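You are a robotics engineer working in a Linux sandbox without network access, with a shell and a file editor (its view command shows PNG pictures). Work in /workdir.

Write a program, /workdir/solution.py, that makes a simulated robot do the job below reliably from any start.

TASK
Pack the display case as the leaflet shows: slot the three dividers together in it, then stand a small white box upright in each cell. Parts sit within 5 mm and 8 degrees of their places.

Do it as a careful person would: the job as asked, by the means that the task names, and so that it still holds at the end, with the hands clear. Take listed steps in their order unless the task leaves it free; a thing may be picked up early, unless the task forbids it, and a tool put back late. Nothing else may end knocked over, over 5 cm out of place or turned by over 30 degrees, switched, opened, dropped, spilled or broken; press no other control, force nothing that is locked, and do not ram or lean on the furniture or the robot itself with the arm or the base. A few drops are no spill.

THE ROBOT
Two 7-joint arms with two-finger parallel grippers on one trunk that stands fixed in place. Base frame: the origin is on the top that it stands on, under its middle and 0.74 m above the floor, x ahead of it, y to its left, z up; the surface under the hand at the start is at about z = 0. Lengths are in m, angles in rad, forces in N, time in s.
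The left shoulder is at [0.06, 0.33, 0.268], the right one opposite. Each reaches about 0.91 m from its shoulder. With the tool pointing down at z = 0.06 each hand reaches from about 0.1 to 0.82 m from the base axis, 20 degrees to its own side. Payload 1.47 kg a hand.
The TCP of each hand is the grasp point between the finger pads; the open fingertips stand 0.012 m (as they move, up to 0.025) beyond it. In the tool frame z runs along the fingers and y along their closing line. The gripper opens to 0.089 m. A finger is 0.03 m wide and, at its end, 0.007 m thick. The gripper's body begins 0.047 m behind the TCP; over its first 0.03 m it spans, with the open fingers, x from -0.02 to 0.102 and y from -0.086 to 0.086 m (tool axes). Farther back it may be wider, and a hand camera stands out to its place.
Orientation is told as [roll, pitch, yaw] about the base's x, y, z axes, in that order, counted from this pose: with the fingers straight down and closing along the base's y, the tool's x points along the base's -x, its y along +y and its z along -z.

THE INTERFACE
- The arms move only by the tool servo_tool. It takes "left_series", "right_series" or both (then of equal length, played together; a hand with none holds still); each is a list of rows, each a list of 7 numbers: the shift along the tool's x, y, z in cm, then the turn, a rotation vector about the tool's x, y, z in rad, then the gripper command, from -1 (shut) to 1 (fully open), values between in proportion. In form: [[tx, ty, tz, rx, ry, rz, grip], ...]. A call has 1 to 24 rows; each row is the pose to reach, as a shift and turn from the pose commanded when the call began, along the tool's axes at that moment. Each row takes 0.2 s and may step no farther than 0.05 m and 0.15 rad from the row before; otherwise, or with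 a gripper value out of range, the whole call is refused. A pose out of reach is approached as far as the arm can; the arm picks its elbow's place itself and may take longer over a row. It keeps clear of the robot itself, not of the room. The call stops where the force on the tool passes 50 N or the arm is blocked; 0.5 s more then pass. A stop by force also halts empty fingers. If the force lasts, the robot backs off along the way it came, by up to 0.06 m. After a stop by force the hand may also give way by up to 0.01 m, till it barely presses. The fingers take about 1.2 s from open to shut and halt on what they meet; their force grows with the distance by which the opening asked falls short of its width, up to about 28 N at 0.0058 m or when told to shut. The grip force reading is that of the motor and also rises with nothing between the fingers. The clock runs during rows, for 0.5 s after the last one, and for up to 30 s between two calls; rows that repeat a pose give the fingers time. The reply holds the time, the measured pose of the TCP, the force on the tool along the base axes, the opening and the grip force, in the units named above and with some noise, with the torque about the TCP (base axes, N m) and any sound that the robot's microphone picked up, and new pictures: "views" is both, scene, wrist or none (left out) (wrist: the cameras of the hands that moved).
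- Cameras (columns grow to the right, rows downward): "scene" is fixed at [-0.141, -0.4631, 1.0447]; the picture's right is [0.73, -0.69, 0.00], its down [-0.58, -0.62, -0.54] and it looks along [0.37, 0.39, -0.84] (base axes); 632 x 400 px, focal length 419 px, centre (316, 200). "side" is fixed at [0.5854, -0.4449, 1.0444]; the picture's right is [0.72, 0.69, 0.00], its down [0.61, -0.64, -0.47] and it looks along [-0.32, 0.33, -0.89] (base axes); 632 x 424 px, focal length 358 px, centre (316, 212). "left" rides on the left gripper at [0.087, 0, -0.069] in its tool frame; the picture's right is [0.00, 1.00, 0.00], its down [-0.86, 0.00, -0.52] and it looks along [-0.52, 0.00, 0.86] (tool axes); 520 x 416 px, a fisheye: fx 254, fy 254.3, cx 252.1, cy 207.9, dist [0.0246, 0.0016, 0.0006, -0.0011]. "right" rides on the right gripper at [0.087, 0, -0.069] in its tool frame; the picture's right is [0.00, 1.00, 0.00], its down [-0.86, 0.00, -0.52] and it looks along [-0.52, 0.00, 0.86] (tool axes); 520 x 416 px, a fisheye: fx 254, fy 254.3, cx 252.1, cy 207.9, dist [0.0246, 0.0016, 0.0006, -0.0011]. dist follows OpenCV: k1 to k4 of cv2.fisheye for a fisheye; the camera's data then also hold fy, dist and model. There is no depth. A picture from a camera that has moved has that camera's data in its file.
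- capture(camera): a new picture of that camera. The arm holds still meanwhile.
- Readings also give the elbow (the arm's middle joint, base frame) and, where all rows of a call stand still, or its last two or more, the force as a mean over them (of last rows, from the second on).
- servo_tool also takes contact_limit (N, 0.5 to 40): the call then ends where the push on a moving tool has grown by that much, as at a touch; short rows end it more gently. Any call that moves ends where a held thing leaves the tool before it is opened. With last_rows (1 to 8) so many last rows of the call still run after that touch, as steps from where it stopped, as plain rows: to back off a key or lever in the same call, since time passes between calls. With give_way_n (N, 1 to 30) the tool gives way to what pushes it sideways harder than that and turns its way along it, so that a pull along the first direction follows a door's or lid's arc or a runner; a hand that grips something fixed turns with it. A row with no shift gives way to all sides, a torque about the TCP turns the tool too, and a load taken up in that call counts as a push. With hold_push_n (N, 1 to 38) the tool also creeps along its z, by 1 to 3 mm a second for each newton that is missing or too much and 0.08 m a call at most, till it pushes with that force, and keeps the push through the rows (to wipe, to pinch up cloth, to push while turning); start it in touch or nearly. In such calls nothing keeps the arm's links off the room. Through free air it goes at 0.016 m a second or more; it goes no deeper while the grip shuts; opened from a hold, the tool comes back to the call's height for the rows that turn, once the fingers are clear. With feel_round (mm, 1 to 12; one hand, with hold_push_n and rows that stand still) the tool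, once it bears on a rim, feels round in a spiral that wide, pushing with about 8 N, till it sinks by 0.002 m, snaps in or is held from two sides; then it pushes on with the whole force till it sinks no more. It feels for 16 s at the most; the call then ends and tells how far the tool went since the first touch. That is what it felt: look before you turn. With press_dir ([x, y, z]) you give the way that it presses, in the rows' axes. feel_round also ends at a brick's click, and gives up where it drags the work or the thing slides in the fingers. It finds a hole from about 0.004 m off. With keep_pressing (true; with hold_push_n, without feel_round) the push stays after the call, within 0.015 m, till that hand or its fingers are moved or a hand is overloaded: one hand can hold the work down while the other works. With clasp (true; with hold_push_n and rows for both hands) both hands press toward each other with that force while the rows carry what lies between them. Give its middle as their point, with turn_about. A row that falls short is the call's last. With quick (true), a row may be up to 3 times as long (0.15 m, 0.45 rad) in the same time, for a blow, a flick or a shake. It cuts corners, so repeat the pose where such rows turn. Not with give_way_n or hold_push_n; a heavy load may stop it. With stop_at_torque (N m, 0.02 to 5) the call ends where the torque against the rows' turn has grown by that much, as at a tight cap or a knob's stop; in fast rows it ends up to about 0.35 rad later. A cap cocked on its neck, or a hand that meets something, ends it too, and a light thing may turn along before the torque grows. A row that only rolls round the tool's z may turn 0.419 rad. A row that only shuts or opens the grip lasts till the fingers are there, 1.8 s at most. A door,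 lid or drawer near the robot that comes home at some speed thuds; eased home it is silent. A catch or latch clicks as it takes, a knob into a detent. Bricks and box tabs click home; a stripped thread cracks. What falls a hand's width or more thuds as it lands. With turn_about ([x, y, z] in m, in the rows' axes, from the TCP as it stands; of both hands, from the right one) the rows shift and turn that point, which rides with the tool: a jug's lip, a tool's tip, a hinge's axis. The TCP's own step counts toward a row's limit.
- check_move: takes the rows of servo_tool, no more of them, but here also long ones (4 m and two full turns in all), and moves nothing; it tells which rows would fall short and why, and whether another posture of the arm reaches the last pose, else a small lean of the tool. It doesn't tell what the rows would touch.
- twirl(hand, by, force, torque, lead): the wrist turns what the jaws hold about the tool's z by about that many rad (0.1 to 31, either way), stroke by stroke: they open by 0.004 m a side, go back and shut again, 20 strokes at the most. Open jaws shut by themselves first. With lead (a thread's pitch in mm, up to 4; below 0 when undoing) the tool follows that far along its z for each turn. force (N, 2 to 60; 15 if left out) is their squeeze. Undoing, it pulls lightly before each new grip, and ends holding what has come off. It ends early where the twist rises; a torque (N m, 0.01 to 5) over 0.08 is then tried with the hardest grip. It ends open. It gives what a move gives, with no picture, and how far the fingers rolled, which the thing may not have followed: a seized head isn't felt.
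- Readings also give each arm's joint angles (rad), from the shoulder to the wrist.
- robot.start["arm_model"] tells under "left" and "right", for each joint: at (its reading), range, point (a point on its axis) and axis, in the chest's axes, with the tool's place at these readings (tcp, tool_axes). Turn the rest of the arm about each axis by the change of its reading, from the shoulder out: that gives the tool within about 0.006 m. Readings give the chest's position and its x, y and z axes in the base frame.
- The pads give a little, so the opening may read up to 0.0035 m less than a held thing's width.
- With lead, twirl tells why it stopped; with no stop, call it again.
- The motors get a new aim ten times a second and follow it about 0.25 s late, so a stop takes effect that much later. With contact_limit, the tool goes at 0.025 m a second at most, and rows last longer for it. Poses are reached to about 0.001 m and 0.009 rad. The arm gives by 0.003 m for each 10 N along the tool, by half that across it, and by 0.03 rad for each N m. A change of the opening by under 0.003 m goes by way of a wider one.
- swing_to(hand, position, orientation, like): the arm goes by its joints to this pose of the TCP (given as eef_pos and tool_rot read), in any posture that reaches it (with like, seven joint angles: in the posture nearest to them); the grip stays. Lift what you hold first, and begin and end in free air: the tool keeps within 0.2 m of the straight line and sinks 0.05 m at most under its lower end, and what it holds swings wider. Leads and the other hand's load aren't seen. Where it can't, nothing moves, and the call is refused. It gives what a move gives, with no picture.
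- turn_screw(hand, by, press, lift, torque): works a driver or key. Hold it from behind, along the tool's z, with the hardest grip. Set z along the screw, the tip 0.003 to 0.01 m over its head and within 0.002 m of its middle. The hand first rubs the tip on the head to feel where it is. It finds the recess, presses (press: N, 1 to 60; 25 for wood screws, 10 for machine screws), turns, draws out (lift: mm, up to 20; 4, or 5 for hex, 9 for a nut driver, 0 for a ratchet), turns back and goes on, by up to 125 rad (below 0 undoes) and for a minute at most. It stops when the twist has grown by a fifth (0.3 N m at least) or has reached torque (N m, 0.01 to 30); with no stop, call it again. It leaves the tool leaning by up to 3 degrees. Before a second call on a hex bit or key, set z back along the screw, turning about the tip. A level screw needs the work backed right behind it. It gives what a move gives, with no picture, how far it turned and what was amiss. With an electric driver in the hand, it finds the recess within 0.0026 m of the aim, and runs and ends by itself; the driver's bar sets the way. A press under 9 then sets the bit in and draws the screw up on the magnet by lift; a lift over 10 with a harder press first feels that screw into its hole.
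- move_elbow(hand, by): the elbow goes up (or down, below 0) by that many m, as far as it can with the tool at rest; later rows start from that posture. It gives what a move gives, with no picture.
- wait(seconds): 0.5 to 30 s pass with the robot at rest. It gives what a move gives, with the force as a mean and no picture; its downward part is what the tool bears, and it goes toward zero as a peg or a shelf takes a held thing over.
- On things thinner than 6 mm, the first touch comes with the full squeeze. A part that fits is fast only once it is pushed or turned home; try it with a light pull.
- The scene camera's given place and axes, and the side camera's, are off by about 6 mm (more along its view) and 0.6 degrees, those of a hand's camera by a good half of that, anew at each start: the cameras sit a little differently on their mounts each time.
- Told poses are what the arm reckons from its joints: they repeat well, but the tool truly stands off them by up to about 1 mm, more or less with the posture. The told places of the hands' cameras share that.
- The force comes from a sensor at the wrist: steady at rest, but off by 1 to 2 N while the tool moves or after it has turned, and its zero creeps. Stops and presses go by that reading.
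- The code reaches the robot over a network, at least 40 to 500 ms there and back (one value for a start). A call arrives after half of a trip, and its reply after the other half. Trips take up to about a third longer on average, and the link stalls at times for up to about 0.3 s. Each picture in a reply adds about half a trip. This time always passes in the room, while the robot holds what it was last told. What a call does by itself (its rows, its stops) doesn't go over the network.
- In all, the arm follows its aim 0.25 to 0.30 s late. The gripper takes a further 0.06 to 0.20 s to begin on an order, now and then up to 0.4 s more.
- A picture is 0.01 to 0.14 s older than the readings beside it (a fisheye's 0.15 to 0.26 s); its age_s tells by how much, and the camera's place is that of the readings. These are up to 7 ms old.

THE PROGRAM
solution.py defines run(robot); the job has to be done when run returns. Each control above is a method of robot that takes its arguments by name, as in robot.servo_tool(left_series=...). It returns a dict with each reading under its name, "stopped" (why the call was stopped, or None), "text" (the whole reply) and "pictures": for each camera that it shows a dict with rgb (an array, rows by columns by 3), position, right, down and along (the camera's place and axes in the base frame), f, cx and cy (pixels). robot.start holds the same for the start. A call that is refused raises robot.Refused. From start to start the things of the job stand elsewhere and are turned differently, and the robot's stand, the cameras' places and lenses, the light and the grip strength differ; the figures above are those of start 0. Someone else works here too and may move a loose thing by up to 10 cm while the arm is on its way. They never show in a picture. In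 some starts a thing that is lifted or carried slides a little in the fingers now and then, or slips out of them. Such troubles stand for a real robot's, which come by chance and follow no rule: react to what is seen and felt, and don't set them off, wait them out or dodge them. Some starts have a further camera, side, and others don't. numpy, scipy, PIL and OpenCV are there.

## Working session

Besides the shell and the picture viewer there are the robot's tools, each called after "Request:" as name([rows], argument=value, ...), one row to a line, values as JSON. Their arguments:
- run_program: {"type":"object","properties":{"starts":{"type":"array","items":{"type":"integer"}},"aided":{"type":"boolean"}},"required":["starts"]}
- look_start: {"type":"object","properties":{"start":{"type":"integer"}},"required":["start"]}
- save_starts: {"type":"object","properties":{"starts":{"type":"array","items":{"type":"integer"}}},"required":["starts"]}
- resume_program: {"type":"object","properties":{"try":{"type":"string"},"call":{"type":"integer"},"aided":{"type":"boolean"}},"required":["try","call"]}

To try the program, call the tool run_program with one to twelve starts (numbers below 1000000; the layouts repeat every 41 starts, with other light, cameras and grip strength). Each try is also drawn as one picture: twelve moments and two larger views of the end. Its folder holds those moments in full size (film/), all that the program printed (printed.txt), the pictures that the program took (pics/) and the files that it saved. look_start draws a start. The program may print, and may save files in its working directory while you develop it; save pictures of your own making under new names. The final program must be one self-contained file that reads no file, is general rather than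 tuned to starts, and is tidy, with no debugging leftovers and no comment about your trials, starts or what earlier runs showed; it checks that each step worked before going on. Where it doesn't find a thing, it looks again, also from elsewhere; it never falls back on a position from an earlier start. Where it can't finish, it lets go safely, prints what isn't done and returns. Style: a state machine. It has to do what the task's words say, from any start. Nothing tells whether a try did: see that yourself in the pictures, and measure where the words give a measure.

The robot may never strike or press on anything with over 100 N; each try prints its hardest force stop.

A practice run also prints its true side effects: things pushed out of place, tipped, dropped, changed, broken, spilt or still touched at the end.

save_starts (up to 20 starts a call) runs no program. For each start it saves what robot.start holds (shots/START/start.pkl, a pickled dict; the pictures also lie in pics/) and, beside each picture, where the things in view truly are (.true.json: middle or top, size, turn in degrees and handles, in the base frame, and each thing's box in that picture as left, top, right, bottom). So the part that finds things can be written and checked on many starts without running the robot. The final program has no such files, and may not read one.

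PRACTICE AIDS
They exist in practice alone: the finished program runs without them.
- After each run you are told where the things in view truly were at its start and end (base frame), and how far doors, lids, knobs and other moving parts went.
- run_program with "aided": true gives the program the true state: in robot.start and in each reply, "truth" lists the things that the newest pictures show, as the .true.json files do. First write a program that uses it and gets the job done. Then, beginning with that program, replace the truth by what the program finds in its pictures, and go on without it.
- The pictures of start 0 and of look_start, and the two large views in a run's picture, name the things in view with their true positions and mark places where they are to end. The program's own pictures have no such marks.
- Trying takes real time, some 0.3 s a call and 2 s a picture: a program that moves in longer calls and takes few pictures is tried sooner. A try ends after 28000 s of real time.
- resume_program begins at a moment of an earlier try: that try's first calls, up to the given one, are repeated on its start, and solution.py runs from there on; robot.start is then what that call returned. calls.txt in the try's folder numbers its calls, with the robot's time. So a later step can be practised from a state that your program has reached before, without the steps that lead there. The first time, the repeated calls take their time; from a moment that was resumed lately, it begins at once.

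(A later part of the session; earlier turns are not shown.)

```bash
cd /workdir/dev && cat p3b_rescue.py
```

```text
# ------------------------------------------------------------------------------ planning for fallen parts

SPAN_ROLL = 0.1         # of the hand, so that one finger comes down beside a flat divider before the other
TIPPING_INSET = 0.008   # from the edge of a lying box to where the fingertips press on it
TIPPED_UP = 1.35        # from this angle on, the box settles on its foot by its own weight
MOST_SLANT = 0.95       # of a hand that stands a box on the bench
STANDOFF = 0.08


@dataclass
class Seizure:
    """One way to take a part as it lies."""
    grasp: np.ndarray   # the tool's pose in the part's frame once the fingers have shut
    reach: np.ndarray   # its pose there as the fingers arrive
    opening: float
    cost: float
    first: int = 0      # where the fingers span a divider's height: the side of the one that leads
    arm: Arm = None

    @property
    def key(self):
        return tuple(self.reach.round(3).flat)


def regrasps_after(part, grasp):
    """A divider may have to be handed over; a box is righted by a quarter turn each time that it is stood down."""
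    if part.kind == "box":
        return np.ceil((slant_of(grasp) - MOST_SLANT) / (np.pi / 2))
    return not suits_packing(part, grasp)


def seizures(part):
    """Pinches on all four edges, also somewhat askew, and for a divider spans across either face."""
    x, y, z = part.half
    for edge, end, lean in itertools.product(range(4), (0, np.pi), (0, 0.35, -0.35, 0.7, -0.7)):
        offsets = np.arange(0.01, (z if edge % 2 else x) - 0.008, 0.02)
        for offset in (*offsets, *-offsets):
            grasp = pinch(part, end, offset, lean, edge)
            if part.distance(carry(part.pose @ grasp, CAMERA_PLACE)) < 0.028:
                continue
            cost = 0.7 * abs(lean) + 0.5 * abs(offset) / x + 2 * regrasps_after(part, grasp)
            yield Seizure(grasp, grasp, 2 * y + 0.008, cost + 1)
            for skew in (0, 0.25, -0.25, 0.5, -0.5):
                opening = min(2 * y / np.cos(skew) + 0.03 * abs(skew) + 0.016, FULL_OPENING)
                yield Seizure(grasp, grasp @ turned_about((0, 0, 0.012), (skew, 0, 0)), opening, cost + 2.5 * abs(skew))
    offsets = np.arange(-0.1, 0.11, 0.02) if part.kind != "box" else np.zeros(0)
    for face, end, lean, first in itertools.product((-1, 1), (0, np.pi), (0, 0.35, -0.35), (-1, 1)):
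        for offset in offsets[np.abs(offsets) < x - 0.018]:
            tips = frame((offset, 0, 0), (face * np.pi / 2, 0, 0)) @ tool_pose((0, 0, 0), end, lean)
            rolled = tips @ frame((0, first * 0.005, 0)) @ turned_about((0, first * z, 0), (first * SPAN_ROLL, 0, 0))
            tip = fingertip(FULL_OPENING)
            yield Seizure(backed_off(tips, tip - 0.003), backed_off(rolled, tip + 0.004), FULL_OPENING,
                          2.6 + 20 * abs(offset) + 2 * abs(lean), first)


def way_in(reach):
    """The poses by which the hand comes down to `reach`, the last stretch along its fingers."""
    before = backed_off(reach, 0.04)
    return [at_height(before, max(before[2, 3] + 0.03, HAND_FLOOR + 0.04)), before, reach]


def swept_hand(poses, opening):
    balls = hand_balls(opening)
    return np.concatenate([placed_balls(shifted(a, share * (b - a)[:3, 3]), balls)
                           for a, b in zip(poses, poses[1:]) for share in (0, 0.15, 0.35, 0.6, 0.8)])


@dataclass
class Tipping:
    """The shut fingers press on an upper edge of a lying box and draw it down, as one tips a book off a shelf."""
    hinge: np.ndarray   # on the edge below, which stays on the bench; x is level, toward the end that rises
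    risen: float        # the angle at which the box lies
    turn: float         # of the hand, from the hinge's x
    key: tuple
    arm: Arm = None

    def poses(self, count):
        """The hand leans away from the rising box and edges it forward, which keeps the fingertips pressed on."""
        for angle in np.linspace(self.risen, TIPPED_UP, count):
            touch = carry(frame(rotvec=(0, -angle, 0)), (TIPPING_INSET, 0, SIZES["box"][1]))
            touch[0] += 0.02 * max(0, angle - max(0.3, self.risen))
            hand = tool_pose((-FINGER_THICKNESS, 0, fingertip(0)), self.turn)
            yield self.hinge @ frame(touch, (0, 0.05 - angle / 2, 0)) @ hand

    def outcome(self, pose):
        return self.hinge @ frame(rotvec=(0, self.risen - np.pi / 2, 0)) @ inverse(self.hinge) @ pose


class Rescue:
    """Works out how to get a fallen part back into a grasp that suits packing."""

    def __init__(self, bench, part):
        self.bench, self.part = bench, part
        solids = bench.solids([part])
        self.to_solids = np.array([inverse(solid.pose)[:3] for solid in solids])
        self.halves = np.array([solid.half for solid in solids])

    def gap(self, balls):
        """The least gap between the balls and the bench with all that is on it."""
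        local = self.to_solids[..., :3] @ balls[:, :3].T + self.to_solids[..., 3:]
        outside = np.maximum(np.abs(local) - self.halves[..., None], 0)
        distances = np.sqrt((outside ** 2).sum(axis=1).min(axis=0))
        return min((distances - balls[:, 3]).min(), self.bench.room(balls, self.bench.things))

    def tightness(self, poses, opening):
        gap = self.gap(swept_hand(poses, opening))
        return max(0, 1 - gap / 0.008) if gap > 0.0015 else np.inf

    def strain(self, poses):
        """What it costs the arms to take up their poses ({arm: pose}); infinite where a link would touch."""
        cost = sum(arm.strain(pose) for arm, pose in poses.items())
        links = {arm: arm.parked_balls for arm in self.bench.arms}
        for arm, pose in poses.items():
            joints = arm.elbow_up(pose) if np.isfinite(cost) else None
            if joints is None or abs(joints[6]) > 2.9:
                return np.inf
            links[arm] = arm.link_balls(joints)
        for arm, pose in poses.items():
            hand = placed_balls(pose, hand_balls(0.05))
            gap = min(self.gap(links[arm][3:]) - 0.01, ball_gap(hand, links[arm][:6]) - 0.014,
                      ball_gap(np.r_[links[arm], hand], links[arm.other]) - 0.018)
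            cost += max(0, 1 - gap / 0.04) if gap > 0 else np.inf
        return cost

    def easiest_arm(self, poses):
        """(cost, arm) for the arm that goes through the poses most easily."""
        return min(((max(self.strain({arm: pose}) for pose in poses), arm) for arm in self.bench.arms), key=first_of)

    def seizure(self, pose, barred):
        """The best way to take the part if it lies at `pose`, or None."""
        options = [(option.cost + slant_of(pose @ option.reach) * (2.5 if option.first else 1), option)
                   for option in self.seizures if (pose @ option.reach)[2, 2] < 0.1 and option.key not in barred]
        best, least = None, np.inf
        for cost, option in sorted(options, key=first_of):
            if cost > least - 0.2:
                break
            reach = pose @ option.reach
            shut = (pose @ option.grasp @ frame((0, -0.007 * option.first, -0.007))) if option.first else reach
            path = [*way_in(reach), shut, shifted(shut, 0.1 * UP)]
            cost += self.tightness(path, option.opening)
            if cost < least and self.gap(placed_balls(reach, hand_balls(width_in(self.part, option.grasp)))) < 0:
                continue
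            if cost < least and (self.part.kind == "box" or suits_packing(self.part, option.grasp) or self.takeovers(option.grasp)):
                strain, arm = self.easiest_arm([path[0], reach])
                if cost + strain < least:
                    best, least = replace(option, arm=arm), cost + strain
        return best

    def seizures(self):
        return list(seizures(self.part))

    def takeovers(self, given):
        """The grasps, with their costs, in which the other hand can take a divider out of the grasp `given`."""
        giver = placed_balls(given, hand_balls(min(width_in(self.part, given) + 0.016, FULL_OPENING)))
        taker = hand_balls(approach_opening(self.part))
        gaps = [(grasp, cost, ball_gap(giver, placed_balls(grasp, taker))) for grasp, cost in grasps(self.part, TAKING_OFFSETS)]
        return [(grasp, cost + 4 * max(0, 1 - gap / 0.03)) for grasp, cost, gap in gaps if gap > 0.012]

    def meeting(self, giver, given, taken):
        """The pose in mid-air at which both arms best reach their grasps on the part, or None."""
        wrists = [backed_off(grasp, WRIST_LENGTH)[:3, 3] for grasp in (given, taken)]
        left = giver.side * unit(wrists[0] - wrists[1])
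        ahead = unit(np.cross(left, wrists[0] + wrists[1] + 1e-4))
        level = np.eye(4)
        level[:3, :3] = ahead, left, np.cross(ahead, left)
        options = []
        for x, pitch, yaw in itertools.product((0.33, 0.27), np.arange(-3, 3.1, 0.4), (0, -0.35, 0.35)):
            pose = upright((x, 0, 0.37), yaw) @ frame(rotvec=(0, pitch, 0)) @ level
            tools = {giver: pose @ given, giver.other: pose @ taken}
            options.append((sum(slant_of(tool) - 0.5 * tool[0, 2] for tool in tools.values()) + abs(yaw), pose, tools))
        best, least = None, np.inf
        for cost, pose, tools in sorted(options, key=first_of):
            if cost < least:
                waiting = {arm: backed_off(tool, STANDOFF) for arm, tool in tools.items()}
                cost += self.strain(tools) + self.strain(waiting) + self.tightness([*tools.values()] * 2, 0.05)
                if cost < least:
                    best, least = pose, cost
        return best

    def tipping(self, pose, barred):
        """The best way to tip the box up if it lies on one of its large faces at `pose`, or None."""
        if self.part.kind != "box" or abs(pose[2, 1]) < 0.7:
            return None
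        options, side = [], np.sign(pose[2, 1])
        for quarter, turn in itertools.product(range(4), (-np.pi / 2, np.pi / 2)):
            turned = pose @ quarter_turn(quarter)
            hinge = frame(carry(turned, self.part.half * (0, -side, -1)))
            along = side * turned[:3, 0]
            ahead = unit(np.cross(along, UP))
            hinge[:3, :3] = np.transpose([ahead, along, np.cross(ahead, along)])
            way = Tipping(hinge, np.arcsin(turned[2, 2]), turn, (quarter, turn))
            if hinge[2, 3] < 0.012 and abs(along[2]) < 0.15 and way.key not in barred:
                poses = list(way.poses(4))
                path = [*way_in(poses[0]), *poses[1:], *way_in(poses[-1])[::-1]]
                cost = 1.2 * min(quarter, 4 - quarter) + 10 * abs(along[2]) + self.tightness(path, 0)
                if np.isfinite(cost) and self.gap(self.skin_at(way.outcome(pose))) > 0:
                    strain, way.arm = self.easiest_arm([path[0], poses[0], poses[-1], path[-1]])
                    options += [(cost + strain, way)] if np.isfinite(strain) else []
        return min(options, key=first_of, default=(0, None))[1]

    def skin_at(self, pose):
        """Balls of no size on the part, a little above `pose`."""
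        return placed_balls(shifted(pose, 0.008 * UP), load_balls(self.part, np.eye(4)))

    def drag(self, barred):
        """(arm, first and last tool pose) to drag the part to where it can be taken, or toward open ground."""
        part, options = self.part, []
        skin = self.skin_at(part.pose)
        snug = min(0.004, self.gap(skin) - 0.0005)
        for angle in np.arange(0, 2 * np.pi, np.pi / 6):
            for count in range(1, 49):
                shift = 0.005 * count * np.array([np.cos(angle), np.sin(angle), 0])
                if self.gap(skin + (*shift, 0)) < (snug if count < 4 else 0.004) or (part.middle + shift)[0] < 0.05:
                    break
                if count in (6, 12, 20, 32, 48):
                    options.append((count + 20 * np.linalg.norm(part.middle[:2] + shift[:2] - (0.3, 0)), shift))
        strokes = []
        for _, shift in sorted(options, key=first_of):
            stroke, pose = self.stroke(shift), shifted(part.pose, 0.85 * shift)
            if stroke and (self.tipping(pose, barred) or self.seizure(pose, barred)):
                return stroke
            strokes += [stroke] if stroke else []
        return min(strokes, key=lambda stroke: np.linalg.norm(stroke[2][:2, 3] - (0.3, 0)), default=None)

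    def stroke(self, shift):
        """(arm, first and last tool pose) to move the part by `shift` with the shut fingers on its upper face."""
        part, options = self.part, []
        face = np.abs(part.pose[2, :3] / part.half).argmax()
        middle = part.middle + part.pose[:3, face] * np.sign(part.pose[2, face]) * part.half[face]
        for share, heading in itertools.product((0, -0.5, 0.5), np.arange(0, 2 * np.pi, np.pi / 3)):
            start = tool_pose(middle + share * part.half[0] * part.pose[:3, 0] + fingertip(0) * UP, heading)
            path = [*way_in(start)[:2], shifted(start, 0.003 * UP), shifted(start, shift + 0.003 * UP)]
            if not (share and options) and np.isfinite(self.tightness([*path, way_in(path[-1])[0]], 0)):
                cost, arm = self.easiest_arm([path[0], path[-1]])
                options += [(cost, (arm, start, shifted(start, shift)))] if np.isfinite(cost) else []
        return min(options, key=first_of, default=(0, None))[1]
```

```bash
cd /workdir/dev && cat p5_job.py
```

```text
# ------------------------------------------------------------------------------ the job

SURVEYS = ([(angle, 0.36, 0.42, 0.3) for angle in (1.1, 0.45, -0.2, -0.85)],
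           [(angle, 0.27, 0.44, 0.1) for angle in (1.5, 0.7, -0.1, -0.9)],
           [(angle, 0.42, 0.46, 0.5) for angle in (0.9, 0.4, -0.1, -0.6)])
# Turn of the hand, its lean, the camera's distance, and the point of the case that it looks at.
CALIBRATION_VIEWS = ((-1.9, 0, 0.20, (0, 0)), (-0.9, 0.4, 0.25, (0.04, 0)), (0, 0, 0.19, (-0.04, 0)),
                     (0.9, -0.15, 0.30, (0, 0)), (1.9, 0.15, 0.21, (0, 0)))
ROUND_VIEWS = ((-1.5, -0.2), (0, 0.75), (1.5, -0.2), (0, -0.2), (-0.9, 0.65), (0.9, 0.65), (0, 0.3), (-1.5, 0.1),
               (1.5, 0.1), (0, 1.0))
CAMERA_SPREADS = np.array([0.003, 0.003, 0.005, 0.007, 0.007, 0.007, 0.003])
LOOKOUT_HEIGHT = 0.23   # clear of a box that has landed on top of the dividers
SHOWING_HEIGHT = 0.30
TOUCH = 4               # N
INSERTION_FORCE = 7     # N
LEAST_RATING = 0.3      # of a part that is seen from near by
MOST_MISSES = 8
MOST_RESCUES = 16      # till the next part is packed
MOST_SETBACKS = 30
MOST_STEPS = 500


@dataclass(eq=False)
class Place:
    """Where a part belongs; `pose` is in the frame of the case, whose y points away from the robot."""
    name: str
    kind: str
    pose: np.ndarray
    part: Thing = None


def packing_order():
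    def place(name, kind, x=0.0, y=0.0, yaw=0.0):
        return Place(name, kind, upright((x, y, CARD + (SIZES[kind][2] - SIZES["case"][2]) / 2), yaw))

    rows = {"far": ROW_PITCH, "near": -ROW_PITCH, "middle": 0}
    columns = {"left": -COLUMN_PITCH / 2, "right": COLUMN_PITCH / 2}
    return ([place("the short divider", "short divider", yaw=np.pi / 2)]
            + [place(f"the {row} long divider", "long divider", y=rows[row] / 2) for row in ("far", "near")]
            + [place(f"the {row} {column} box", "box", columns[column], rows[row]) for row in rows for column in columns])


def sits_at(part, pose, proud):
    """Whether the part is at `pose`, either end first, or up to `proud` above it."""
    offset = inverse(pose) @ part.pose
    askew = max(tilt_of(offset), abs(wrap(yaw_of(offset), np.pi)))
    return np.linalg.norm(offset[:2, 3]) < 0.007 and -0.004 < offset[2, 3] < proud and askew < 0.1


class Aiming:
    """Learns from where a part is stopped how far the aim at its place is off."""

    def __init__(self, place, goal):
        """`goal` is the part's pose in the frame of the case."""
        self.errors = lattice(np.arange(-18, 19), np.arange(-12, 13)) * 0.0005
        self.odds = (1 + np.sum((self.errors / (0.003, 0.002)) ** 2, axis=1)) ** -2
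        # How far short it stops if it is too far toward its +x, +y, -x or -y.
        if place.kind == "box":
            beyond = carry(goal, np.r_[np.eye(3)[:2], -np.eye(3)[:2]] * (COLUMN_PITCH, ROW_PITCH, 0))
            self.ledges = np.where((np.abs(beyond) > np.array(SIZES["case"]) / 2).any(axis=1), 0.077, 0.088)
        else:
            self.ledges = np.array([0.078, 0.042, 0.078, 0.042])

    def shortfalls(self, aim):
        off = self.errors + aim
        return ((np.c_[off, -off] > 0.0012) * self.ledges).max(axis=1)

    def best(self):
        return max(self.errors, key=lambda aim: self.odds[self.shortfalls(aim) == 0].sum())

    def learn(self, aim, shortfall):
        expected = self.shortfalls(aim)
        self.odds *= np.where(expected == 0, 0.002, 0.1 + np.exp(-((expected - shortfall) / 0.008) ** 2))


class Job:
    """The state machine. Each state is a method that does one step, checks it and returns the next state."""

    def __init__(self, robot):
        readings = dict(robot.start)
        self.robot = robot
        self.arms = [Arm(robot, name, readings) for name in ("right", "left")]
        self.arms[1].other, self.arms[0].other = self.arms
        self.bench = Bench(self.arms)
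        self.places = packing_order()
        self.views = []
        self.surveys = self.setbacks = self.misses = self.rescues = 0
        self.calibrated = False
        self.barred = set()     # ways to take or bring a part that have failed since the last one was packed
        self.put_off = set()    # fallen parts that wait till there is more room round them
        self.doubted = set()    # places that were felt a second time
        self.place = self.part = self.transfer = self.aiming = self.remedy = None

    def run(self):
        state = self.raise_hands
        for _ in range(MOST_STEPS):
            try:
                state = state()
            except (Setback, self.robot.Refused) as setback:
                print(f"Setback: {setback}")
                self.setbacks += 1
                state = self.recover
            if state == self.finish or self.setbacks > MOST_SETBACKS or self.rescues > MOST_RESCUES:
                break
        self.finish()

    # states: getting to know the bench

    def raise_hands(self):
        for arm in self.arms:
            arm.move(at_height(arm.aim, max(SWING_HEIGHT + 0.01, arm.aim[2, 3])))
        for arm in sorted(self.arms, key=lambda arm: -abs(arm.pose[1, 3])):
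            arm.swing(arm.parking)
        return self.survey

    def survey(self):
        self.views = []
        for arm in (self.arm, self.arm.other):
            self.use(arm)
            arm.asked_opening = FULL_OPENING
            for viewpoint in SURVEYS[self.surveys % len(SURVEYS)]:
                if self.travel(arm, arm.outward(*viewpoint)):
                    self.views.append(arm.look())
        self.surveys += 1
        return self.find_parts if self.calibrated else self.find_case

    def find_case(self):
        self.bench.things = [thing for _, thing in find("case", self.views, [], 1)]
        self.bench.things += [thing for _, thing in find("leaflet", self.views, self.bench.things, 1, 0.65)]
        if len(self.bench.things) < 2 and self.surveys < len(SURVEYS):
            return self.survey
        return self.calibrate_cameras if self.bench.case else self.finish

    def calibrate_cameras(self):
        for arm in (self.arm, self.arm.other):
            self.use(arm)
            self.views += self.look_at_case(arm)
            views = [view for view in self.views if view.arm is arm]
            if not views or calibrate(views, self.bench.case, self.bench.things, CAMERA_SPREADS) < 80:
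                raise Setback(f"the {arm.name} camera does not show the rim of the case well enough")
        self.calibrated = True
        return self.find_parts

    def find_parts(self):
        things = self.bench.things
        if not self.bench.stand:
            for _, self.bench.stand in find("stand", self.views, things, 1, 0.45):
                things += [Thing(kind, self.bench.stand.pose @ frame((0, y, 0))) for kind, y in STAND_SLOTS]
        for kind in PARTS:
            if kind in self.missing and (self.bench.stand or kind == "box"):
                things += [thing for _, thing in find(kind, self.views, things, self.missing.count(kind))]
        return self.find_fallen if self.missing and self.part else self.take_stock

    def take_stock(self):
        return self.survey if self.missing and self.surveys < len(SURVEYS) else self.choose

    # states: fetching a part

    def choose(self):
        """Picks the part and the grasp for the next place, so that the later places can be served as well."""
        places = [place for place in self.places if not place.part]
        if not places:
            return self.inspect
        self.place = places[0]
        loose = self.bench.all(self.place.kind, packed=False)
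        if not loose:
            return self.survey if self.surveys < len(SURVEYS) else self.finish
        parts = [part for part in loose if not part.astray]
        self.transfer = parts and self.best_transfer(parts, places)
        for self.part in loose:
            if self.part.astray and not (self.transfer and self.part in self.put_off):
                return self.examine
        if not self.transfer:
            self.barred.clear()
            raise Setback(f"no arm can bring {self.place.name}")
        self.part = self.transfer.part
        return self.approach

    def approach(self):
        transfer, part = self.transfer, self.part
        self.use(transfer.arm)
        self.barred.add(transfer.key)
        self.arm.asked_opening = approach_opening(part)
        if not self.travel(self.arm, lifted(part, part.pose) @ transfer.grasp):
            return self.choose
        self.spot_part(0.012)
        return self.grip if self.rehearse() else self.choose

    def grip(self):
        arm, part, grasp = self.arm, self.part, self.transfer.grasp
        arm.move(shifted(part.pose @ grasp, 0.05 * UP))
        self.spot_part(0.005 if part.kind == "box" else 0.008)
        if not arm.move(shifted(part.pose @ grasp, 0.04 * UP), part.pose @ grasp, step=0.005, contact_limit=5):
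            raise Setback(f"the fingers did not get down round the {part.kind}")
        arm.settle(part.pose @ grasp)
        arm.set_opening(0)
        view = arm.look()
        arm.hold = Hold(part, inverse(upright(part.middle, yaw_of(view.tool @ inverse(grasp)))) @ view.tool)
        self.check_grip()
        arm.hold.watch(view)
        self.barred.discard(self.transfer.key)
        return self.lift

    def lift(self):
        self.raise_part()
        self.check_hold()
        return self.bring

    def bring(self):
        if not self.travel(self.arm, lifted(self.part, self.transfer.goal) @ self.arm.hold.grasp):
            self.check_grip()
            self.barred |= {self.arm, self.transfer.key}
            raise Setback(f"the {self.arm.name} arm finds no way to carry the {self.part.kind}")
        self.aiming, self.misses = Aiming(self.place, inverse(self.bench.case.pose) @ self.transfer.goal), 0
        return self.align if self.transfer.packs else self.set_down

    def set_down(self):
        """Stands the held box on the bench, for another grasp."""
        self.check_grip()
        self.let_go(self.arm)
        self.part.pose = self.transfer.goal
        return self.examine if self.part.astray else self.choose

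    # states: packing it

    def align(self):
        """Holds the part level just above its place."""
        self.check_hold()
        self.arm.move(self.hovering(self.transfer.goal) @ self.arm.hold.grasp, step=0.015)
        self.check_hold()
        return self.insert

    def insert(self):
        """Lowers the part gently; where it meets something, it is lifted again for a better aim."""
        arm, aim = self.arm, self.aiming.best()
        goal = self.transfer.goal @ frame((*aim, 0))
        stages = [self.hovering(goal), shifted(goal, 0.094 * UP), shifted(goal, 0.05 * UP)]
        if self.part.kind == "box" and self.misses:
            stages[1:2] = self.corner_first(goal)
        for stage in stages:
            if not arm.move(stage @ arm.hold.grasp, step=0.003, contact_limit=INSERTION_FORCE):
                break
            arm.settle(stage @ arm.hold.grasp)
        else:
            seat = goal @ arm.hold.grasp
            arm.move(shifted(seat, self.last_height(seat) * UP), step=0.003, contact_limit=INSERTION_FORCE)
        self.check_grip()
        if self.part.kind == "box" and self.part.middle[2] - goal[2, 3] < 0.05:
            return self.release
        self.check_hold()
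        shortfall = self.part.middle[2] - goal[2, 3]
        if shortfall < 0.03:
            return self.release
        only_a_leaning_divider = self.part.kind == "box" and not self.misses and shortfall > 0.083
        if not only_a_leaning_divider:
            self.aiming.learn(aim, shortfall)
        self.misses += 1
        arm.move(at_height(arm.aim, (self.hovering(goal) @ arm.hold.grasp)[2, 3]), step=0.01)
        if self.misses == MOST_MISSES:
            raise Setback(f"{self.place.name} does not go in")
        return self.insert

    def release(self):
        self.arm.set_opening(self.arm.opening + 0.011)
        self.arm.hold = None
        return self.press

    def press(self):
        """Pushes the part home with the shut fingers, and feels how high its top then stands."""
        arm, part, goal = self.arm, self.part, self.transfer.goal
        touch = goal @ frame((0, 0.0035, 0)) @ self.transfer.grasp
        tips = carry(touch, lattice((-FINGER_WIDTH / 2, FINGER_WIDTH / 2), [0], [fingertip(0)]))
        touch = shifted(touch, (goal[2, 3] + part.half[2] - tips[:, 2].min()) * UP)
        above = shifted(touch, (max(0, part.middle[2] - goal[2, 3]) + 0.008) * UP)
        arm.move(at_height(arm.aim, above[2, 3] + 0.004), step=0.01)
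        arm.set_opening(0)
        if arm.opening < 0.001:
            arm.move(above, shifted(touch, -0.007 * UP), step=0.002, contact_limit=INSERTION_FORCE)
        excess = arm.pose[2, 3] - touch[2, 3]
        if abs(excess) > 0.003:
            raise Setback(f"the top of {self.place.name} is {1000 * excess:.0f} mm off its height")
        part.pose, part.packed, part.astray, self.place.part = goal, True, False, part
        self.barred.clear()
        self.surveys = self.rescues = 0
        arm.withdraw()
        return self.choose

    def inspect(self):
        """Looks whether each box shows its striped top in its cell; one that does not is felt again."""
        self.arm.asked_opening = FULL_OPENING
        views = self.look_round(self.bench.case.middle + 0.08 * UP, 2, 0.22)
        for self.place in self.places:
            self.part = self.place.part
            if self.part.kind == "box" and self.place not in self.doubted:
                if sum(mark.response is stripe for view in views for mark, _ in sight(view, self.part, 0.005, [])) < 6:
                    self.doubted.add(self.place)
                    self.part.packed, self.place.part = False, None
                    return self.revisit
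        return self.finish

    def revisit(self):
        """Takes a hand over a part that seems to be in its place, to press it."""
        part = self.part
        ways = [(arm, grasp, cost) for arm in self.arms for grasp, cost in grasps(part, PICKING_OFFSETS)]
        self.transfer = self.bench.cheapest_transfer(part, self.goal_of(self.place), ways, self.barred)
        if self.transfer:
            self.use(self.transfer.arm)
            self.barred.add(self.transfer.key)
            if self.travel(self.arm, lifted(part, self.transfer.goal) @ self.transfer.grasp):
                return self.press
        raise Setback(f"no hand gets over {self.place.name}")

    # states: finding a lost part

    def recover(self):
        """Gets the hands clear. A part that is still held is measured anew, any other is looked for."""
        self.arm.come_to_rest()
        for arm in self.arms:
            if not arm.holds:
                self.let_go(arm)
        if self.arm.holds:
            self.raise_part()
            return self.remeasure_case if self.misses == MOST_MISSES else self.regrasp
        if not self.calibrated:
< truncated lines 328-486 >
...ening = approach_opening(part)
        waiting = backed_off(part.pose @ taken, STANDOFF)
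        if not self.travel(taker, waiting):
            return self.lay_aside
        if taker.move(part.pose @ taken, step=0.004, contact_limit=TOUCH):
            taker.set_opening(0)
        if not taker.grips(width_in(part, taken)):
            taker.set_opening(approach_opening(part))
            taker.move(waiting, step=0.01)
            raise Setback(f"the {taker.name} hand did not get hold of the {part.kind}")
        self.arm, taker.hold, giver.hold = taker, Hold(part, taken), None
        self.barred -= {giver, taker}
        giver.set_opening(giver.opening + 0.016)
        giver.move(backed_off(giver.aim, STANDOFF), step=0.008)
        self.check_grip()
        return self.show

    def level(self):
        """Turns the divider upright and takes note of its pattern, as after an ordinary grip."""
        self.use(self.arm)
        self.check_grip()
        self.present([upright(self.part.middle, yaw_of(self.part.pose))])
        self.arm.hold.watch(self.arm.look())
        return self.bring

    def lay_aside(self):
        """Puts down a part that cannot be passed on, to take it in another way."""
        self.put_down()
        return self.search

    def remeasure_case(self):
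        """The free hand looks whether the case has moved."""
        self.misses = 0
        self.step_aside(self.arm)
        self.check_grip()
        self.arm.other.asked_opening = FULL_OPENING
        views, case = self.look_at_case(self.arm.other), self.bench.case
        hiders = [thing for thing in self.bench.things if thing is not case]
        trials = [copy.copy(case), *(thing for _, thing in find("case", views, [], 1, 0.2))]
        if views:
            change = max(trials, key=lambda trial: calibrate(views, trial, hiders, 0 * CAMERA_SPREADS)).pose @ inverse(case.pose)
            for thing in self.bench.packing:
                thing.pose = change @ thing.pose
        return self.regrasp

    def finish(self):
        """The last state: lets go, clears the hands away and tells what is not done."""
        try:
            if self.arm.holds:
                self.put_down()
            for arm in self.arms:
                self.let_go(arm)
            for arm in self.arms:
                self.park(arm)
        except (Setback, self.robot.Refused) as setback:
            print(f"Setback: {setback}")
        undone = [place.name for place in self.places if not place.part]
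        print("Not in place: " + ", ".join(undone) + "." if undone else "The case is packed.")

    # moves

    def use(self, arm):
        """One arm works; the other waits behind the bench's edge."""
        self.park(arm.other)
        self.arm = arm

    def park(self, arm):
        if arm.parked:
            return
        if arm.other.parked and not arm.may_swing(arm.aim):
            self.travel(arm, arm.gate_to(arm.aim))
        if not arm.may_swing(arm.aim):
            self.step_aside(arm)
        if not self.travel(arm, arm.parking):
            raise Setback(f"the {arm.name} arm cannot get out of the way")

    def step_aside(self, arm):
        if not arm.parked:
            self.travel(arm, arm.aside)

    def travel(self, arm, end):
        """Takes the hand, with what it holds, to `end` by a clear way; tells whether it got there."""
        if not np.isfinite(arm.strain(end)):
            return False
        if not arm.hold and arm.may_swing(arm.aim) and arm.may_swing(end) and arm.swing(end):
            return True
        if arm.parked:
            arm.swing(arm.gate_to(end) if arm.other.parked else arm.aside)
        path = next(filter(arm.can_follow, self.routes(arm, arm.aim, end, arm.hold)), None)
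        if path is None or not arm.move(*path, step=0.048):
            return False
        if not arm.hold and arm.other.parked and np.abs(arm.elbow_up(end) - arm.joints).max() > 0.35:
            arm.swing(end)
        return True

    def routes(self, arm, start, end, hold):
        """A few clear paths for the hand with what it holds."""
        if hold:
            routes = self.bench.routes(arm, start, end, hold.width, load_balls(hold.part, hold.grasp), [hold.part])
        else:
            routes = self.bench.routes(arm, start, end, max(arm.opening, arm.asked_opening))
        return itertools.islice(routes, 10)

    def rehearse(self):
        """Asks the robot whether it can make the whole transfer, before anything is touched."""
        part, grasp, goal = self.part, self.transfer.grasp, self.transfer.goal
        high = lifted(part, part.pose) @ grasp
        return any(self.arm.can_follow([part.pose @ grasp, high, *path, goal @ grasp])
                   for path in self.routes(self.arm, high, lifted(part, goal) @ grasp, Hold(part, grasp)))

    def come_down(self, arm, pose, opening):
        """Feels the way down to `pose`; tells whether the arm has a way there at all."""
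        high, *lower = way_in(pose)
        arm.asked_opening = opening
        if not (self.travel(arm, high) and arm.can_follow(lower)):
            return False
        arm.set_opening(opening)
        if not arm.move(*lower, step=0.004, contact_limit=TOUCH):
            raise Setback(f"the {arm.name} hand met something on its way to the {self.part.kind}")
        arm.settle(pose)
        return True

    def stroke(self, arm, poses):
        """Sets the shut fingers on the part at the first of the poses, and takes them through the rest, pressing lightly."""
        self.use(arm)
        if not self.come_down(arm, shifted(poses[0], 0.008 * UP), 0):
            raise Setback(f"the {arm.name} arm does not get to the {self.part.kind}")
        if arm.move(shifted(poses[0], -0.015 * UP), step=0.001, contact_limit=2):
            raise Setback(f"the {self.part.kind} is not under the fingers")
        pressed = arm.pose[2, 3] - poses[0][2, 3] - 0.002
        arm.move(shifted(poses[0], pressed * UP))
        arm.move(*(shifted(pose, pressed * UP) for pose in poses[1:]), step=0.008, contact_limit=15)
        arm.withdraw()

    def straddle(self, first):
        """Gets the open fingers round a flat divider, which barely fits: one nudges it, then the other comes down."""
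        arm = self.arm
        arm.move(backed_off(arm.aim, -0.005), step=0.001, contact_limit=2)
        arm.move(backed_off(arm.aim, 0.0004))
        arm.move(arm.aim @ frame((0, -first * 0.011, 0)), step=0.0015, contact_limit=TOUCH)
        unrolled = turned_about((0, first * FULL_OPENING / 2, fingertip(FULL_OPENING)), (-first * SPAN_ROLL, 0, 0))
        arm.move(backed_off(arm.aim @ unrolled, 0.003), step=0.004, contact_limit=TOUCH)
        arm.move(backed_off(arm.aim, -0.016), step=0.001, contact_limit=2)

    def raise_part(self):
        """Lifts the held part straight up to the height at which it is carried."""
        arm = self.arm
        arm.move(shifted(arm.aim, 0.03 * UP), step=0.012)
        self.check_grip()
        high = lifted(self.part, self.part.pose) @ arm.hold.grasp
        if high[2, 3] > arm.aim[2, 3]:
            arm.move(at_height(arm.aim, high[2, 3]))

    def present(self, poses):
        """Takes the held part to the first of the poses that the arm gets to."""
        arrived = any(self.arm.holds and self.travel(self.arm, pose @ self.arm.hold.grasp) for pose in poses)
        self.check_grip()
        if not arrived:
            self.put_down()
            raise Setback(f"the {self.arm.name} arm cannot hold the {self.part.kind} up")

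    def put_down(self):
        """Sets the held part down on a free spot, or else on what is below it."""
        arm = self.arm
        self.step_aside(arm.other)
        pose = arm.pose @ inverse(arm.hold.grasp)
        slant = inverse(upright(pose[:3, 3], yaw_of(pose))) @ pose
        for place, turn in itertools.product(self.bench.free_places(self.part)[:60:3], (np.eye(4), HALF_TURN)):
            if self.travel(arm, lifted(self.part, place @ turn @ slant) @ arm.hold.grasp):
                break
        self.part.pose = arm.pose @ inverse(arm.hold.grasp)
        self.let_go(arm)

    @staticmethod
    def let_go(arm):
        """Lowers what is in the fingers till it rests on something, opens them and draws the hand clear."""
        if arm.opening > arm.asked_opening + 0.0012:
            arm.move(at_height(arm.aim, 0), step=0.004, contact_limit=TOUCH)
            arm.set_opening(arm.opening + 0.012)
        arm.hold = None
        arm.withdraw()

    def look_round(self, target, count, distance):
        """Up to `count` views of `target` from different sides."""
        arm, views = self.arm, []
        for turn, lean in ROUND_VIEWS:
            if len(views) < count:
                views += self.look_from(arm, view_pose(target, arm.azimuth(target) + turn, lean, distance), LOOKOUT_HEIGHT)
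        return views

    def look_at_case(self, arm):
        case, views = self.bench.case, []
        for turn, lean, distance, spot in CALIBRATION_VIEWS:
            target = carry(case.pose, (*spot, case.half[2]))
            views += self.look_from(arm, view_pose(target, arm.azimuth(target) + turn, lean, distance), HAND_FLOOR)
        return views

    def look_from(self, arm, pose, floor):
        return [arm.look()] if self.travel(arm, at_height(pose, max(pose[2, 3], floor))) else []

    # checks and measurements

    def check_grip(self):
        arm = self.arm
        if not arm.holds:
            raise Setback(f"the {self.part.kind} is not in the fingers, which stand {1000 * arm.opening:.0f} mm apart")
        self.part.pose = arm.pose @ inverse(arm.hold.grasp)

    def check_hold(self):
        """Takes a picture and finds in it how the part sits in the fingers."""
        view = self.arm.look()
        if self.arm.holds and self.arm.hold.update(view) < 0.4:
            raise Setback(f"the {self.part.kind} has slid in the fingers")
        self.check_grip()

    def spot_part(self, reach):
        """Measures the waiting part from above."""
        part = copy.copy(self.part)
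        marks = measure(part, self.arm.look(), reach, [thing for thing in self.bench.things if thing is not self.part])
        if len(marks) < 7 or (part.kind == "box" and not any(mark.along[1] for mark in marks)):
            raise Setback(f"the {part.kind} is not where it was")
        self.part.pose = part.pose

    def remeasure_neighbours(self, views):
        """Looks whether the part has pushed the stand or other loose parts as it fell, and tells if so."""
        skin, stand, pushed = carry(self.part.pose, self.part.skin()), self.bench.stand, False
        if stand and stand.distance(skin).min() < 0.07:
            score, plate = home_in("plate", place_of(stand), views, [], 0.007, 14)
            if score > max(0.6, likeness("plate", place_of(stand)[None], views, [])[0] + 0.25):
                stand.pose, pushed = at_height(plate.pose, stand.middle[2]), True
        for other in [thing for thing in self.bench.things if thing.kind in PARTS and not thing.packed]:
            if other is not self.part and other.distance(skin).min() < 0.07:
                finder = self.finder(other, views)
                near, anywhere = finder.polish(other.pose[None]), finder.search()
                pose, rating = anywhere if anywhere[1] > max(near[1] + 0.15, LEAST_RATING) else near
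                if rating < LEAST_RATING / 3:
                    self.bench.things.remove(other)
                    pushed = True
                elif not sits_at(other, pose, 0.004):
                    other.pose, other.astray, pushed = pose, True, True
        return pushed

    def finder(self, part, views):
        return Finder(part.kind, views, self.bench.solids([part]), self.bench.case)

    # plans

    @property
    def missing(self):
        """The kind of each part whose whereabouts are not known."""
        needed = [place.kind for place in self.places]
        return [kind for kind in PARTS for _ in range(needed.count(kind) - len(self.bench.all(kind)))]

    def goal_of(self, place):
        return self.bench.case.pose @ place.pose

    def onward(self, arm, grasp):
        """The transfer that takes the part to its place in this grasp, or None."""
        return self.bench.cheapest_transfer(self.part, self.goal_of(self.place), [(arm, grasp, 0)], ())

    def best_transfer(self, parts, places):
        """A transfer for the first of the places; failing that, one that stands a box elsewhere."""
        pickups = {part: self.bench.pickups(part, part.pose) for part in parts}
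        options = [[self.bench.cheapest_transfer(part, self.goal_of(place), pickups[part], self.barred) for part in parts]
                   for place in places[:len(parts)]]
        costs = np.array([[option.cost if option else 100 for option in row] for row in options], float)
        costs[0] *= 1.5
        relays = (self.relay(part, pickups[part], np.eye(4)) for part in parts if part.kind == "box" and pickups[part])
        return options[0][linear_sum_assignment(costs)[1][0]] or next(filter(None, relays), None)

    def relay(self, box, pickups, turn):
        """A transfer that stands the box, turned from upright by `turn`, where it can be fetched for its place."""
        bench, options = self.bench, []
        for rank, place in enumerate(bench.free_places(box)[:240:3]):
            transfer = len(options) < 4 and bench.cheapest_transfer(box, place @ turn, pickups, self.barred)
            onward = transfer and bench.cheapest_transfer(box, self.goal_of(self.place), bench.pickups(box, place), ())
            if onward:
                options.append((transfer.cost + onward.cost + 0.05 * rank, transfer))
        return min(options, key=first_of, default=(0, None))[1]

    def hovering(self, goal):
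        """The part's pose over `goal`, clear of all that is in the case."""
        top = max(thing.middle[2] + thing.half[2] for thing in self.bench.packing)
        return at_height(goal, max(top, 0.091) + 0.012 + self.part.half[2])

    def corner_first(self, goal):
        """Poses by which a box enters with the corner by the short divider, and so parts the long ones."""
        x, _, z = self.part.half
        inward = np.sign((self.bench.case.middle - goal[:3, 3]) @ goal[:3, 0])
        tipped = goal @ turned_about((inward * x, 0, 0.005 - z), (0, inward * 0.11, 0))
        return [shifted(tipped, 0.094 * UP), shifted(tipped, 0.080 * UP), shifted(goal, 0.080 * UP)]

    def last_height(self, seat):
        """How far above `seat` the way down ends: the fingers do not fit in beside a packed box."""
        fingers = placed_balls(seat, hand_balls(2 * self.part.half[1]))
        beside = [box for box in self.bench.all("box", packed=True) if (box.distance(fingers[:, :3]) < fingers[:, 3]).any()]
        lowest = (fingers[:, 2] - fingers[:, 3]).min()
        return max([box.middle[2] + box.half[2] + 0.001 - lowest for box in beside], default=-0.004)


def run(robot):
    Job(robot).run()
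```

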